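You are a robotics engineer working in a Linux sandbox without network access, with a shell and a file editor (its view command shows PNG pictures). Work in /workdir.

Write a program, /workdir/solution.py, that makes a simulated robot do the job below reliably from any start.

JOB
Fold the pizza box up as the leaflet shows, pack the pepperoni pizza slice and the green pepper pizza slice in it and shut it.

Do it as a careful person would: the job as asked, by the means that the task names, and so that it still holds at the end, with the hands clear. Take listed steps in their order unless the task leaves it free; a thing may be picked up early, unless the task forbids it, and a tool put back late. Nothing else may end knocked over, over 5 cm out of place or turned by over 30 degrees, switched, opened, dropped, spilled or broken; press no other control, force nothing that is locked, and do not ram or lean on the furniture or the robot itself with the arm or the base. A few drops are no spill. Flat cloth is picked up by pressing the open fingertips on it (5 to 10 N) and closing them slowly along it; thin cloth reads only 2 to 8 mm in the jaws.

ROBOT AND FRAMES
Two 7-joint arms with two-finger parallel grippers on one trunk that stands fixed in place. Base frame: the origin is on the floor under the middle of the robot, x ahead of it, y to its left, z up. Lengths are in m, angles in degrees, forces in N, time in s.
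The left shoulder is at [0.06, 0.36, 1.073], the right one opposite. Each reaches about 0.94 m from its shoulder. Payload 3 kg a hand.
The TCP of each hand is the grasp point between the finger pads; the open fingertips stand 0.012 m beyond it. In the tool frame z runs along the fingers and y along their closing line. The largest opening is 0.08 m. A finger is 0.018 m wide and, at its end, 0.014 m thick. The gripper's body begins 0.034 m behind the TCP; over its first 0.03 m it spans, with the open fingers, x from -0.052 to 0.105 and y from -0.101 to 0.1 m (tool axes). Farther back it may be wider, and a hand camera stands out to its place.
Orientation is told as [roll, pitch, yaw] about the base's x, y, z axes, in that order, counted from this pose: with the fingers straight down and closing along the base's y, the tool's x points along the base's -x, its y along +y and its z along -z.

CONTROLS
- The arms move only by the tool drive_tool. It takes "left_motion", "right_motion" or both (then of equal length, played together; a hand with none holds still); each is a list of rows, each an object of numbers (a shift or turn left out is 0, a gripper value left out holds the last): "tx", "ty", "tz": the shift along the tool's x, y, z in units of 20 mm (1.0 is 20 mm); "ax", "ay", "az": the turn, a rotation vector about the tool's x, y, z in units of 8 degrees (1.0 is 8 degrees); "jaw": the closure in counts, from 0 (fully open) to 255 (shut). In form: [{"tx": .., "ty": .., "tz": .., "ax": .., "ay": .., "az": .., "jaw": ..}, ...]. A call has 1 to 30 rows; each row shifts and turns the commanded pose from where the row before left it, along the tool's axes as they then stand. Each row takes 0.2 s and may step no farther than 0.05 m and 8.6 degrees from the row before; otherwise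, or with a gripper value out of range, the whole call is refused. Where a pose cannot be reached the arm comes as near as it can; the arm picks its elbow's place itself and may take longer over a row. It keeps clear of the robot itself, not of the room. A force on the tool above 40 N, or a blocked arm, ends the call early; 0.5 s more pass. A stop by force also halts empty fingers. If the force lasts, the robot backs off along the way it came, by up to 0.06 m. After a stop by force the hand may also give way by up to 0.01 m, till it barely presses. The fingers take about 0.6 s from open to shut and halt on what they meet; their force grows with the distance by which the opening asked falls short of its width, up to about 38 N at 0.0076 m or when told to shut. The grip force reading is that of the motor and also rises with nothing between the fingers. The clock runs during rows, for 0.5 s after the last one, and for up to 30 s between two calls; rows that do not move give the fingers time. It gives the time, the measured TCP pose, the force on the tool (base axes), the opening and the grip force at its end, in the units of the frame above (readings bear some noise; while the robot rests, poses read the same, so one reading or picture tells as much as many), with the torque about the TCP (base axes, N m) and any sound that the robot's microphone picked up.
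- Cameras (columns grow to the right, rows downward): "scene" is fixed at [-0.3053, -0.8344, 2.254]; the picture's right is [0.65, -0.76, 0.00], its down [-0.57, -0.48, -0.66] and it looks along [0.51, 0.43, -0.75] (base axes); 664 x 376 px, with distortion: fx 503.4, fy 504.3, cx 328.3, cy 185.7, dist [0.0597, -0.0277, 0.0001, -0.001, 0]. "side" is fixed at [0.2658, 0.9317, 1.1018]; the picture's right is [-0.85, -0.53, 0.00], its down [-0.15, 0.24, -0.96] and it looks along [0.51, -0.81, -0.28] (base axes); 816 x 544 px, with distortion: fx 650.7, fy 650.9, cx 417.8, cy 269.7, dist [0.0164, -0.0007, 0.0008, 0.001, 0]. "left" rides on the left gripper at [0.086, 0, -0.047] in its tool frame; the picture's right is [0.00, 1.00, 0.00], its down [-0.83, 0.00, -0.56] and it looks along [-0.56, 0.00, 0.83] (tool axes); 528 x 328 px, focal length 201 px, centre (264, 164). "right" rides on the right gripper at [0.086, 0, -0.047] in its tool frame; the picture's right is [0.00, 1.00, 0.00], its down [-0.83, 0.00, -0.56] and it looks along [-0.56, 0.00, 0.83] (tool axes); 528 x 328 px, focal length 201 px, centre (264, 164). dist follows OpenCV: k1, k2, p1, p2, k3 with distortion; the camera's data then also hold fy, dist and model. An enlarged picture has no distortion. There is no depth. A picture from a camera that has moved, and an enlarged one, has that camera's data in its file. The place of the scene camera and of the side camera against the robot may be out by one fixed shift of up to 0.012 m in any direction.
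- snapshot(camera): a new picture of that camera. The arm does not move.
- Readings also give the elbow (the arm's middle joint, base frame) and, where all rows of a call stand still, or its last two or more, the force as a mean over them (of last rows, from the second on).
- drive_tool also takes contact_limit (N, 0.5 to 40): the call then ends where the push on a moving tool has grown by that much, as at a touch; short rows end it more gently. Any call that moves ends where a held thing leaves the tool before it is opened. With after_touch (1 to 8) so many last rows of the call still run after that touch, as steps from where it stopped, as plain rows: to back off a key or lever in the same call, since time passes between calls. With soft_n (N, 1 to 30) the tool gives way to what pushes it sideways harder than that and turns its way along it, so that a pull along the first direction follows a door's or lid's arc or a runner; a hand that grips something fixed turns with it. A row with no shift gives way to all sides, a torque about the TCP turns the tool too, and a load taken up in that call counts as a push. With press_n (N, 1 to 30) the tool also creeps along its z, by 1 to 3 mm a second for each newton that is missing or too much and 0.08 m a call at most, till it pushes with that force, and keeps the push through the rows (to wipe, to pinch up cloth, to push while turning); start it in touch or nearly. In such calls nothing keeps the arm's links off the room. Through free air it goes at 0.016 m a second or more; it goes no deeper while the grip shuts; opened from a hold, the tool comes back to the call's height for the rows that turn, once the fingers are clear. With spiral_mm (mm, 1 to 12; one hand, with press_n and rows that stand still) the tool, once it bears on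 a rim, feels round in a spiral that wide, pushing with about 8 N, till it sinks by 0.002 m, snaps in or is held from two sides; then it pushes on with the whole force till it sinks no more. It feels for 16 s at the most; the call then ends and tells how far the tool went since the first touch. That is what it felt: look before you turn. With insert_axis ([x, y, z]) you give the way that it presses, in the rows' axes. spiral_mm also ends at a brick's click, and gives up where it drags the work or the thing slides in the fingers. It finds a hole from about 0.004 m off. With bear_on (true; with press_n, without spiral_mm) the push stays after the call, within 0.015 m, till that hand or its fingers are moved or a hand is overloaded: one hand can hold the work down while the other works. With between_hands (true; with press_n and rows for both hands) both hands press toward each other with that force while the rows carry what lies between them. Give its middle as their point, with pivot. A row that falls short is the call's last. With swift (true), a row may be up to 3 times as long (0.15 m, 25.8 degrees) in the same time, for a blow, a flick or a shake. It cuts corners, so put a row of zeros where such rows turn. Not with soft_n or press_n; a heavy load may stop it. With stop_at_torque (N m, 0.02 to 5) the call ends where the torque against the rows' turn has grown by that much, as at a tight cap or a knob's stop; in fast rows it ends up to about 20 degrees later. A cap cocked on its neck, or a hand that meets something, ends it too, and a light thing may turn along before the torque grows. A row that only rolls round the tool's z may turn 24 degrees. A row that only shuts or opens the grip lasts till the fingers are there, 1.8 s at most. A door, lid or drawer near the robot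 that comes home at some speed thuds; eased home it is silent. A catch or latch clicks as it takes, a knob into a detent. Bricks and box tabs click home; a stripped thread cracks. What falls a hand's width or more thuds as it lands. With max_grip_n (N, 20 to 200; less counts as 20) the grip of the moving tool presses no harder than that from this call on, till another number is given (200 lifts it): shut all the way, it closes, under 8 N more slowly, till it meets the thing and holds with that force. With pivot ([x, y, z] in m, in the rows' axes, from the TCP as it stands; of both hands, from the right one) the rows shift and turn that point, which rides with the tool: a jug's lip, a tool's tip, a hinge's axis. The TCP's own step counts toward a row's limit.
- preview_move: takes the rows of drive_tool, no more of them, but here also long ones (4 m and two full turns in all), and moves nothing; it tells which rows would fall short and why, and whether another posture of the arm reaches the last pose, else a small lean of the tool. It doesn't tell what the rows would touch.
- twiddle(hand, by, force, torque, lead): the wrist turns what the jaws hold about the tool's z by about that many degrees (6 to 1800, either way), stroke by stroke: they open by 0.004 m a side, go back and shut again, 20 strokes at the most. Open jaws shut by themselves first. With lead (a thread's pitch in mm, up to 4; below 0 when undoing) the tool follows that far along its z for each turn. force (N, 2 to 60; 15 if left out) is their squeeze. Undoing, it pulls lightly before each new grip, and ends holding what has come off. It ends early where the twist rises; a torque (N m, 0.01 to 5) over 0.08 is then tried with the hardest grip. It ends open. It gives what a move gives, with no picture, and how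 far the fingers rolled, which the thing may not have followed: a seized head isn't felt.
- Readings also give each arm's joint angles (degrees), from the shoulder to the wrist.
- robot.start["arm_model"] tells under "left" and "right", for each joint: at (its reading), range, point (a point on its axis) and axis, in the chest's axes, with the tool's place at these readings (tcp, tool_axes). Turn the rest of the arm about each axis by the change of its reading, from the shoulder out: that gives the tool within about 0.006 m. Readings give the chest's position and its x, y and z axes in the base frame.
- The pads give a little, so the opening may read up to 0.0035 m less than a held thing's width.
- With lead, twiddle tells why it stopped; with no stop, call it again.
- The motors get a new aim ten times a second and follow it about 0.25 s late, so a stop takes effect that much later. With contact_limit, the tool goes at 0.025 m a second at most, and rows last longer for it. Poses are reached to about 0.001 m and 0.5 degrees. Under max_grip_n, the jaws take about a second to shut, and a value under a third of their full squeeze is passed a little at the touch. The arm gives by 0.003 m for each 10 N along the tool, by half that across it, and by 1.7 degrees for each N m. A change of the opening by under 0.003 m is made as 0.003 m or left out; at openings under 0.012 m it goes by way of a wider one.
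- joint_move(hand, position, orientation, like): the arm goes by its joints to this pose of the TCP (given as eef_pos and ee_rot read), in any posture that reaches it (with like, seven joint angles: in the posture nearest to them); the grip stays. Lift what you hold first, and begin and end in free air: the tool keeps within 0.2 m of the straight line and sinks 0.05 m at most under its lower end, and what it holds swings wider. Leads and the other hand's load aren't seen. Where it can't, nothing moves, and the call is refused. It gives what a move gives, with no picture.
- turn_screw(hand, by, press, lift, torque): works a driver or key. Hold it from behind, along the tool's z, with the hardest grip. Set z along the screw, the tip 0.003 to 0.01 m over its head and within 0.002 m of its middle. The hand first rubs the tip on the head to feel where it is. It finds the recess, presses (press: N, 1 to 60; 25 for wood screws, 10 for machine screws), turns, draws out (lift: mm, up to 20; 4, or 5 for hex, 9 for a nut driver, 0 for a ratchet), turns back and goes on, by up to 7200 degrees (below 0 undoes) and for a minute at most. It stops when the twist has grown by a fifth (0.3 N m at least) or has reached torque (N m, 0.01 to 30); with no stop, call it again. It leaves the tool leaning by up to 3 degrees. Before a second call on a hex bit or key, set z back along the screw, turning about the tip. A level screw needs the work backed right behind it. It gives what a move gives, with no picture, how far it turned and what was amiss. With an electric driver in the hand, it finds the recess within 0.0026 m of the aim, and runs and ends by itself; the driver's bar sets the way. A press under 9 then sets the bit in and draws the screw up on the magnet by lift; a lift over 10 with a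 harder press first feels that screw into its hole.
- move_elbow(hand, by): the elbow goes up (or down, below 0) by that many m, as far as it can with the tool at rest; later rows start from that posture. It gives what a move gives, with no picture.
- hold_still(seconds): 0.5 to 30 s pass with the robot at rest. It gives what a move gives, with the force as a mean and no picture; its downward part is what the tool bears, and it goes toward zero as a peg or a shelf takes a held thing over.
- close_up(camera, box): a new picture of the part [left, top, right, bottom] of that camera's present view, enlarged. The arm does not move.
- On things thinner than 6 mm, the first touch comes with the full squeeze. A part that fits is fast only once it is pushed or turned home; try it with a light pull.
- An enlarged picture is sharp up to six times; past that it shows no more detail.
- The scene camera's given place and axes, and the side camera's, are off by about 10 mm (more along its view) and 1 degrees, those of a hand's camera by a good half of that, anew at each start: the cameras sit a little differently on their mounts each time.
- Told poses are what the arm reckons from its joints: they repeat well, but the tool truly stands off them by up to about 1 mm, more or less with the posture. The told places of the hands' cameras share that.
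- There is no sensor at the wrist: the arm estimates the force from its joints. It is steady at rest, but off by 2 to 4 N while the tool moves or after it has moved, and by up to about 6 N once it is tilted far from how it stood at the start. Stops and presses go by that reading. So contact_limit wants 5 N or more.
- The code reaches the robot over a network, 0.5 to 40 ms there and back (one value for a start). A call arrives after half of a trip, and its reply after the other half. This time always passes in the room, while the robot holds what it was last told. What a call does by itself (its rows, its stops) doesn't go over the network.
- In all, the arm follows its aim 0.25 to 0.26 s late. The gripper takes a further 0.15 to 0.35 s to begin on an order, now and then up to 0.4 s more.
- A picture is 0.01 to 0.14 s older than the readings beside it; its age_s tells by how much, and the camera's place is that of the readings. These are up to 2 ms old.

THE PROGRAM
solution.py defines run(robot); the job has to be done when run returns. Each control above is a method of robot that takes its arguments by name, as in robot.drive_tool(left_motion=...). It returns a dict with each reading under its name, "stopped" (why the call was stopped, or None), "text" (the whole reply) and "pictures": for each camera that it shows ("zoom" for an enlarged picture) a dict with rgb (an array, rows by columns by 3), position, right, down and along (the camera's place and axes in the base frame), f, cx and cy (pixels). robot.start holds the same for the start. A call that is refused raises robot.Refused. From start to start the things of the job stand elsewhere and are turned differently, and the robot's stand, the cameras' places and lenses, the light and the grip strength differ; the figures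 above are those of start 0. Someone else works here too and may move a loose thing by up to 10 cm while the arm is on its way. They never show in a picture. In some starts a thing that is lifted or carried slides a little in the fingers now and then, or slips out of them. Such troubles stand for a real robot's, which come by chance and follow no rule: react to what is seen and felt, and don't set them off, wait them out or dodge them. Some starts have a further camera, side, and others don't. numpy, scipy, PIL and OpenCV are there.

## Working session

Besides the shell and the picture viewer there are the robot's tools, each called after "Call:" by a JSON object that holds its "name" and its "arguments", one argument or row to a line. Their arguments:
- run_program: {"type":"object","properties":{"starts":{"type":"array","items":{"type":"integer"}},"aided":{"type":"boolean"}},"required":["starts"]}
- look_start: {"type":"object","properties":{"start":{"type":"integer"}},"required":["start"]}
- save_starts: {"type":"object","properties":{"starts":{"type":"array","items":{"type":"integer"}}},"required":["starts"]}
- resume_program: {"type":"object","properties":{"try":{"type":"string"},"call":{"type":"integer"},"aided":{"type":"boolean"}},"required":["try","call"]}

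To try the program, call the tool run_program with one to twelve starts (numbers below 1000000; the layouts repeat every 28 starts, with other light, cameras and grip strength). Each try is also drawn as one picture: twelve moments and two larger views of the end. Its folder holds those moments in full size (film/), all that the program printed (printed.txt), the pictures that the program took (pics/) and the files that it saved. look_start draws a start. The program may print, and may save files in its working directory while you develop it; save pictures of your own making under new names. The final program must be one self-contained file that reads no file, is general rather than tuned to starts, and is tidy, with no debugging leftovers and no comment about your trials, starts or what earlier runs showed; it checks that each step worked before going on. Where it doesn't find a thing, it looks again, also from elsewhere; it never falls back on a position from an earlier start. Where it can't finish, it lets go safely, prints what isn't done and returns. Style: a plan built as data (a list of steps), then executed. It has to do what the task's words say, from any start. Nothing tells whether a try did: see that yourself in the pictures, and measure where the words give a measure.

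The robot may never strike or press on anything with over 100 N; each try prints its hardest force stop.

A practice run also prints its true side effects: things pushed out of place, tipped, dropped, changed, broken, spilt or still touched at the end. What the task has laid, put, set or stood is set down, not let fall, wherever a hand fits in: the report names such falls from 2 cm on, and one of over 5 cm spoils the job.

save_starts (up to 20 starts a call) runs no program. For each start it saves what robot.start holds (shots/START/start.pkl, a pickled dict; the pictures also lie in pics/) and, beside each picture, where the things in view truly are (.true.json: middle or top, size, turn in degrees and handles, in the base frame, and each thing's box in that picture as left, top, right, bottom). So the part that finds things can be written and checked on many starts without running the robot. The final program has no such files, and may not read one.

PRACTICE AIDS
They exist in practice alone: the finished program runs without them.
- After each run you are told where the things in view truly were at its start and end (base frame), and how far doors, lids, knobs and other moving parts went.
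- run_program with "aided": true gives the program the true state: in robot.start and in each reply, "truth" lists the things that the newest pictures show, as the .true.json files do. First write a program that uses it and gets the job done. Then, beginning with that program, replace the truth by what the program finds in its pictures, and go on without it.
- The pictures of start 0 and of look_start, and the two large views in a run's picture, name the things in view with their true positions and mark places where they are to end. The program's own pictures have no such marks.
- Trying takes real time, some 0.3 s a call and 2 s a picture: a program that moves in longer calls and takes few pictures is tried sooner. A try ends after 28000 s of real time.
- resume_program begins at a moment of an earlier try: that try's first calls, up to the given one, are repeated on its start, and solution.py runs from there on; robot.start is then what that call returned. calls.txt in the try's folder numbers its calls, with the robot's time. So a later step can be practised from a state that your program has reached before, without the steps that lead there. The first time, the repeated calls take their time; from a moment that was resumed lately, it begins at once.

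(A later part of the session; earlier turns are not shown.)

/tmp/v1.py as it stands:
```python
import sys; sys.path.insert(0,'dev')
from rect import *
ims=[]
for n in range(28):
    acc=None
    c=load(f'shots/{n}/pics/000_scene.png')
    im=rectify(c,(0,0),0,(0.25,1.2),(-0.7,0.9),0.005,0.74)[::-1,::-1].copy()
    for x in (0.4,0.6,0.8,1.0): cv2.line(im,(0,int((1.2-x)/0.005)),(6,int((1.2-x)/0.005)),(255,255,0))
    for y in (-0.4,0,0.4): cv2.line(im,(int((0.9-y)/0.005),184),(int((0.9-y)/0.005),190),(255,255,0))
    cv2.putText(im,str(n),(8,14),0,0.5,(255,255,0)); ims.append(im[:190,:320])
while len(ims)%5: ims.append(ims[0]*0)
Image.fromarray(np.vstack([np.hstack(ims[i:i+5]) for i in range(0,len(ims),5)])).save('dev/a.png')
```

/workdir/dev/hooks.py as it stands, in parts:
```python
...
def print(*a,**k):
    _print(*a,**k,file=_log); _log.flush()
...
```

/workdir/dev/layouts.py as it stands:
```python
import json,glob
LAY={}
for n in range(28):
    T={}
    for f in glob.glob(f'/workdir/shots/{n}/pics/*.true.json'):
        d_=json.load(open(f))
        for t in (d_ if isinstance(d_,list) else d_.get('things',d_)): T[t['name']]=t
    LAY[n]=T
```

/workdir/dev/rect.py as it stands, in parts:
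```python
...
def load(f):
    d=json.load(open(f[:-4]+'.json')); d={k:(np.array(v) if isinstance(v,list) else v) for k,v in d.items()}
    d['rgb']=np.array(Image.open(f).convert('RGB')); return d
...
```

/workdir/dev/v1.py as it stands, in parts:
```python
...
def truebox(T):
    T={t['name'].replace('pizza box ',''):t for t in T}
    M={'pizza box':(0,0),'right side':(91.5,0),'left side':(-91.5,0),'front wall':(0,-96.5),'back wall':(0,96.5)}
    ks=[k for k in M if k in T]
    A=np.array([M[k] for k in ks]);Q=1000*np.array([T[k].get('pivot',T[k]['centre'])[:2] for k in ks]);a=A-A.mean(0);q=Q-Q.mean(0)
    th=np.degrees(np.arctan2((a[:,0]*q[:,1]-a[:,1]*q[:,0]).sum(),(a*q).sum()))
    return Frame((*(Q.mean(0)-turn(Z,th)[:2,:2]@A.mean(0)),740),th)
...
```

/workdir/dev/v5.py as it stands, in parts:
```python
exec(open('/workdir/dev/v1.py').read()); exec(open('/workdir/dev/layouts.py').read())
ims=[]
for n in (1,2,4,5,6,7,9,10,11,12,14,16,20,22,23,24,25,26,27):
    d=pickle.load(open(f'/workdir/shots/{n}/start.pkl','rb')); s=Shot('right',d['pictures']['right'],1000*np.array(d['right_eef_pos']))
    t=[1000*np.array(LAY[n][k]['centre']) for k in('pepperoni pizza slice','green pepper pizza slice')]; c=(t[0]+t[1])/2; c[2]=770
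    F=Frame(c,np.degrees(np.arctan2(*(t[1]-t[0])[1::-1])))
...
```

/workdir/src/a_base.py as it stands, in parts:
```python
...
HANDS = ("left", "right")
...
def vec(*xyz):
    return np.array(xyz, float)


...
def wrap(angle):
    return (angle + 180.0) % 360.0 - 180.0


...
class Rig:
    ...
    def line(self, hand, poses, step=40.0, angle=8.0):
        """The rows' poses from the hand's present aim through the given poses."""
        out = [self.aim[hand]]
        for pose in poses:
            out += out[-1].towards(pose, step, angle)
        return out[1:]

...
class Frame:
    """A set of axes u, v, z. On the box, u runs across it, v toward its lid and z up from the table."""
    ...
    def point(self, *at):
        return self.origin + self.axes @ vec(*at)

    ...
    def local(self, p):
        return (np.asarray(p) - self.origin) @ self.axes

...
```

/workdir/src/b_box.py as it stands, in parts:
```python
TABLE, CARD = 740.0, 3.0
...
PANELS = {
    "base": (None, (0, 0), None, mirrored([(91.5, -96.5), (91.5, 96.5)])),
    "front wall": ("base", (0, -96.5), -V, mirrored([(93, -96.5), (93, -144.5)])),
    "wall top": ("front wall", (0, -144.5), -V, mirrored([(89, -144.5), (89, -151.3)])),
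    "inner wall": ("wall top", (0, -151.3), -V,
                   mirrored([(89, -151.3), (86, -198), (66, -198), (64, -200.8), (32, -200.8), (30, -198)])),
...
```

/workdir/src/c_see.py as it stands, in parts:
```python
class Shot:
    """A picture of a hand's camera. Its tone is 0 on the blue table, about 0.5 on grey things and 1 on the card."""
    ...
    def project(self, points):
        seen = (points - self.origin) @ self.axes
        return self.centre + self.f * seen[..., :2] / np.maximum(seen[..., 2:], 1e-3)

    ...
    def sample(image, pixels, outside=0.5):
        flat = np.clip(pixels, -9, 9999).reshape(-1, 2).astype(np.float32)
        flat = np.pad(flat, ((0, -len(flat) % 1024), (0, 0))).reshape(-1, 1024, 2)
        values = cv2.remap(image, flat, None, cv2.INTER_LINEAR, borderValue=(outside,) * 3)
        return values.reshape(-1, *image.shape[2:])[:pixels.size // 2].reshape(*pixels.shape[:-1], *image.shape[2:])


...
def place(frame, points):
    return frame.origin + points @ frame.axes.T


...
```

View /workdir/dev/a.png

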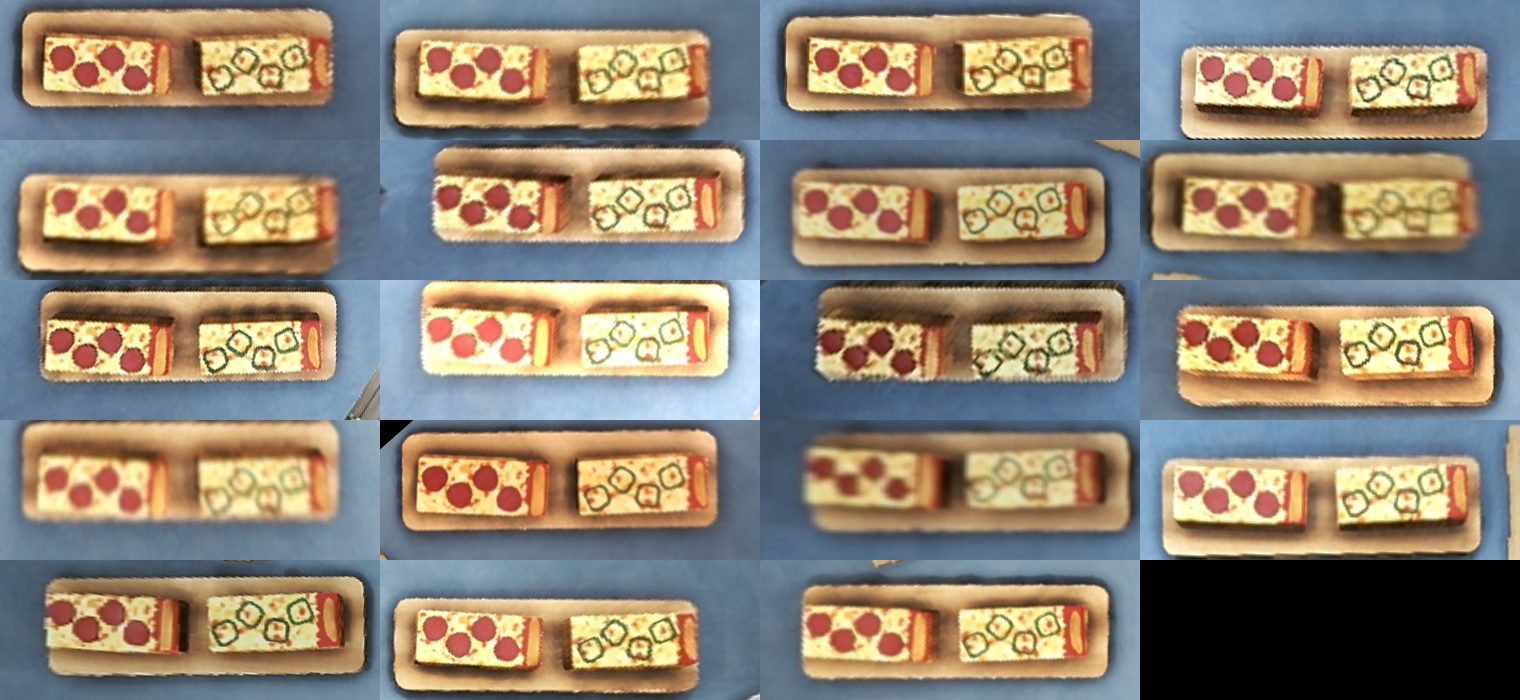

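```bash
cd /workdir; cat > dev/v6.py <<'E'
exec(open('/workdir/dev/v1.py').read()); exec(open('/workdir/dev/layouts.py').read())
out=[]
for k in('pepperoni pizza slice','green pepper pizza slice'):
    ims=[]
    for n in (1,2,4,5,7,9,11,12,16,22,24,25,26,27):
        d=pickle.load(open(f'/workdir/shots/{n}/start.pkl','rb')); s=Shot('right',d['pictures']['right'],1000*np.array(d['right_eef_pos']))
        t=LAY[n][k]; F=Frame((*(1000*np.array(t['centre'][:2])),770),t['yaw'])
        vv,uu=np.meshgrid(np.arange(-90,90,0.5),np.arange(-50,50,0.5)); g=np.stack([uu,vv,0*uu],-1)
        ims.append(s.sample(s.rgb,s.project(place(F,g))))
    ref=ims[5][46:154,50:310]; al=[]; sh=[]
    for im in ims:
        best=None
        for a in (-2,-1,0,1,2):
          for sc in (0.97,1,1.03):
            w=cv2.warpAffine(im,cv2.getRotationMatrix2D((180,100),a,sc),(360,200)); R=cv2.matchTemplate(w,ref,cv2.TM_CCOEFF_NORMED); _,m,_,p=cv2.minMaxLoc(R)
            if best is None or m>best[0]: best=(m,w,np.array(p)-(50,46),a,sc)
        al.append(np.roll(best[1],(-best[2][1],-best[2][0]),(0,1))); sh.append([*best[2],best[3],best[4]])
    m=np.mean(sh,0); print(m); M=np.roll(np.mean(al,0),(int(round(m[1])),int(round(m[0]))),(0,1))
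    M=cv2.resize(M.astype(np.uint8),None,fx=4,fy=4,interpolation=cv2.INTER_CUBIC)
    for v in range(-80,81,20): cv2.line(M,((v+90)*8,0),((v+90)*8,800),(0,0,255),1); cv2.putText(M,str(v),((v+90)*8+2,20),0,0.6,(255,255,255),2)
    for u in range(-40,41,20): cv2.line(M,(0,(u+50)*8),(1440,(u+50)*8),(0,0,255),1); cv2.putText(M,str(u),(2,(u+50)*8),0,0.6,(255,255,255),2)
    out.append(M)
cv2.imwrite('/workdir/dev/a.png',cv2.resize(np.vstack(out),None,fx=.6,fy=.6,interpolation=cv2.INTER_AREA)[...,::-1])
E
python3 dev/v6.py
```

```text
[ 7.86  3.64 -0.14  1.  ]
[ 6.57  1.57 -0.29  1.  ]
```

View /workdir/dev/a.png

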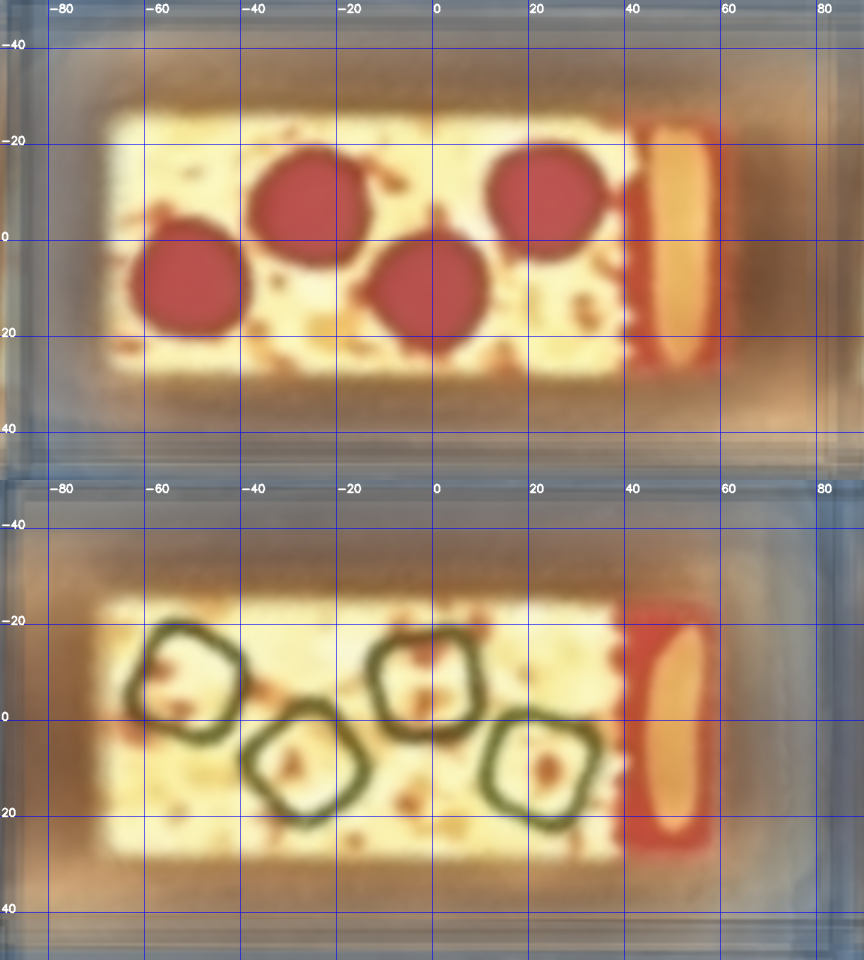

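```bash
cd /workdir; cat >> src/c_see.py <<'E'


def top_view(shot, image, frame, us, vs, outside):
    """A picture as it lies on a level plane: rows along the frame's u, columns along its v."""
    u, v = np.meshgrid(us, vs, indexing="ij")
    return shot.sample(image, shot.project(place(frame, np.dstack([u, v, 0 * u]))), outside)


def slice_pattern(name, step):
    """The top of a slice in a dark margin: cheese, four toppings in a zigzag, sauce and crust."""
    image = np.full((121, 273, 3), (140, 105, 65), np.float32)
    image[7:114, 7:266] = 190, 80, 55
    image[7:114, 7:222] = 245, 235, 165
    image[14:107, 234:258] = 228, 172, 95
    for k in range(4):
        if name == "pepperoni":
            cv2.circle(image, (42 + 50 * k, 60 + 17 * (-1) ** k), 25, (185, 80, 78), -1)
        else:
            cv2.circle(image, (42 + 50 * k, 60 - 17 * (-1) ** k), 23, (95, 110, 55), 6)
    frame = (np.arange(-(half // step), half // step + 1) * step * 2 + 2 * half for half in (30, 68))
    rows, columns = (np.int32(each) for each in frame)
    return np.ascontiguousarray(cv2.GaussianBlur(image, (0, 0), 1.5 * step)[rows][:, columns])


def find_slice(shot, name, around, radius):
    """The axes of a slice whose top is level with a point and within a distance of it, and how well it matches (0 to 1)."""
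    best = (-1.0, Frame(around, 0.0))
    for step, turns in ((2.5, np.arange(0, 360, 6)), (1.0, np.arange(-4.5, 5, 1.5))):
        pattern, guess = slice_pattern(name, step), best[1]
        us, vs = (np.arange(-(radius // step) - n // 2, radius // step + n // 2 + 1) * step for n in pattern.shape[:2])
        best = (-1.0, guess)
        for angle in turns:
            frame = Frame(guess.origin, guess.yaw + angle)
            scores = cv2.matchTemplate(top_view(shot, shot.rgb, frame, us, vs, 0), pattern, cv2.TM_CCOEFF_NORMED)
            spot = np.unravel_index(scores.argmax(), scores.shape)
            if scores[spot] > best[0]:
                best = (scores[spot], Frame(frame.point(*(vec(*spot) - radius // step) * step, 0), frame.yaw))
        radius = 8
    return best[1], float(best[0])


class Room:
    """Where the table is free, seen from above. Low things are the board and the slices; all else counts as tall."""

    STEP, XS, YS = 5.0, np.arange(100, 1300, 5.0), np.arange(-800, 1100, 5.0)

    def __init__(self, shots, box, slices):
        level = Frame((0, 0, TABLE), 0.0)
        free = np.zeros((len(self.XS), len(self.YS)), np.uint8)
        for shot in shots:
            blue = np.float32((shot.tone < 0.27) & (shot.rgb[..., 2] > 70))
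            free |= top_view(shot, blue, level, self.XS, self.YS, 0) > 0.5
        free = cv2.morphologyEx(free, cv2.MORPH_OPEN, np.ones((3, 3)))
        fronts = self.XS[free.argmax(axis=0)][free.sum(axis=0) > 40]
        self.edge = float(np.percentile(fronts, 30))
        for _, _, _, outline in PANELS.values():
            corners = self.cells(place(box, np.array([(*p, 0) for p in outline], float)))
            cv2.fillPoly(free, [corners[:, ::-1].copy()], 1)
            cv2.polylines(free, [corners[:, ::-1].copy()], True, 1, 4)
        free[self.XS < self.edge + 20] = 1
        free = cv2.morphologyEx(free, cv2.MORPH_CLOSE, np.ones((4, 4)))
        low = np.zeros_like(free)
        for each in slices:
            cv2.line(low, *(tuple(map(int, self.cells(each.point(0, v, 0))[::-1])) for v in (-50, 50)), 1, 38)
        self.maps = [self.STEP * (cv2.distanceTransform(mask, cv2.DIST_L2, 5) - cv2.distanceTransform(1 - mask, cv2.DIST_L2, 5))
                     for mask in (free, free | low)]

    def cells(self, points):
        return np.int32(np.round((points[..., :2] - (self.XS[0], self.YS[0])) / self.STEP))

    def clearance(self, points):
        """How far each point is from the things on the table."""
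        cells = np.clip(self.cells(points), 0, (len(self.XS) - 1, len(self.YS) - 1))
        anything, tall = (each[cells[..., 0], cells[..., 1]] for each in self.maps)
        height = points[..., 2] - TABLE
        return np.minimum(np.maximum(anything, 3 * (height - 32)), tall + 0.2 * height)
E
cat > dev/v7.py <<'E'
exec(open('/workdir/dev/v1.py').read()); exec(open('/workdir/dev/layouts.py').read())
ims=[]; ROOMS={}
class Fixed(Shot): pass
for n in range(28):
    d=pickle.load(open(f'/workdir/shots/{n}/start.pkl','rb')); S=[Shot(h,d['pictures'][h],1000*np.array(d[h+'_eef_pos'])) for h in HANDS]
    b=LAY[n]['pizza box']; T=Frame((*(1000*np.array(b['centre'][:2])),740),b['yaw']); row=[]; SL=[]
    t=time.time()
    for k in('pepperoni','green pepper'):
        tr=LAY[n][k+' pizza slice']; F=Frame((*(1000*np.array(tr['centre'][:2])),770),tr['yaw']); SL.append(F)
        f,sc=find_slice(S[1],k,vec(720,-180,768),400); row.append('%s %.2f'%(np.r_[F.local(f.origin)[:2],wrap(f.yaw-F.yaw)].round(),sc))
    t=time.time()-t
    S2=S+[Shot('x',d['pictures'][c],vec(0,0,0)) for c in('scene','side')]
    room=Room(S2,T,SL); ROOMS[n]=(room.edge,room.maps)
    print(n,*row,'%.1f'%t,room.edge,Room(S,T,SL).edge)
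    im=np.dstack([np.uint8(room.maps[0]>0)*150,np.uint8(room.maps[1]>0)*100,np.uint8(room.XS[:,None]+0*room.YS<room.edge)*200]).astype(np.uint8)
    for k,(_,_,_,o) in PANELS.items(): cv2.polylines(im,[room.cells(place(T,np.array([(*p,0) for p in o],float)))[:,::-1].copy()],True,(255,255,255),1)
    im=np.ascontiguousarray(im[40:210][::-1,::-1]); cv2.putText(im,str(n),(3,15),0,0.6,(255,255,0),2); ims.append(im)
cv2.imwrite('/workdir/dev/a.png',np.vstack([np.hstack(ims[i:i+4]) for i in range(0,28,4)]))
pickle.dump(ROOMS,open('/tmp/rooms.pkl','wb'))
E
python3 dev/v7.py
```

```text
0 [ 23. -13.   1.] 0.58 [-122. -428. -143.] 0.49 3.6 475.0 485.0
1 [ 2. -1. -0.] 0.83 [ 3. -1. -0.] 0.76 3.9 410.0 430.0
2 [ 1. -5.  0.] 0.83 [ 1. -3.  0.] 0.75 3.1 520.0 525.0
3 [-165.  436.   52.] 0.36 [10. -1. -2.] 0.59 3.5 530.0 530.0
4 [ 2.  3. -0.] 0.86 [3. 0. 0.] 0.72 3.4 405.0 453.5
5 [-6.  8. -1.] 0.77 [-7.  5.  0.] 0.73 3.2 470.0 480.0
6 [ 0.  1. -1.] 0.83 [-2.  4. -0.] 0.72 3.3 475.0 475.0
7 [3. 3. 0.] 0.76 [ 3.  1. -0.] 0.73 3.1 480.0 480.0
8 [-5. -7.  0.] 0.80 [-3. -5. -0.] 0.77 3.1 530.0 535.0
9 [-0. -8. -1.] 0.86 [ 1. -8. -0.] 0.82 3.4 435.0 435.0
10 [0. 2. 0.] 0.84 [-0.  5.  0.] 0.65 3.2 470.0 475.0
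11 [-1. -5.  0.] 0.72 [ -1. -28. 180.] 0.64 3.5 530.0 530.0
12 [10. -6.  0.] 0.73 [ 9. -6.  0.] 0.69 3.4 475.0 480.0
13 [-17. 167. -12.] 0.42 [ 6. -1. -1.] 0.71 3.2 430.0 450.0
14 [-2.  6.  0.] 0.71 [-4.  2.  0.] 0.70 3.5 470.0 480.0
15 [ 4. -1.  1.] 0.79 [ 4. -5.  0.] 0.70 3.2 475.0 490.0
16 [ 7. -9.  0.] 0.74 [ 7. -6. -1.] 0.73 3.1 420.0 435.0
17 [ 4.  3. -0.] 0.74 [ 4.  9. -1.] 0.67 3.1 410.0 435.0
18 [ 292. -163.  -20.] 0.38 [-3. -9.  0.] 0.68 2.9 235.0 530.0
19 [ 122.  213. -118.] 0.43 [ 2. -1.  0.] 0.66 2.9 530.0 540.0
20 [-1. -7.  2.] 0.80 [-0. -4.  0.] 0.67 2.9 455.0 475.0
21 [10. 30. -1.] 0.68 [-142.  157.  115.] 0.48 3.0 470.0 490.0
22 [ 2. -9. -1.] 0.80 [ 3. -5. -0.] 0.74 3.1 410.0 515.0
23 [12. -3.  0.] 0.82 [12. -0.  0.] 0.73 3.1 470.0 480.0
24 [ -4. -11.  -1.] 0.75 [-0. -7. -0.] 0.70 2.9 395.0 425.0
25 [ 7. -2.  1.] 0.78 [9. 2. 0.] 0.77 3.3 475.0 475.0
26 [-8. -8.  0.] 0.81 [ -9. -12.  -1.] 0.74 3.1 400.0 480.0
27 [-5. -7. -1.] 0.86 [ -4. -10.  -0.] 0.80 3.2 485.0 490.0
```

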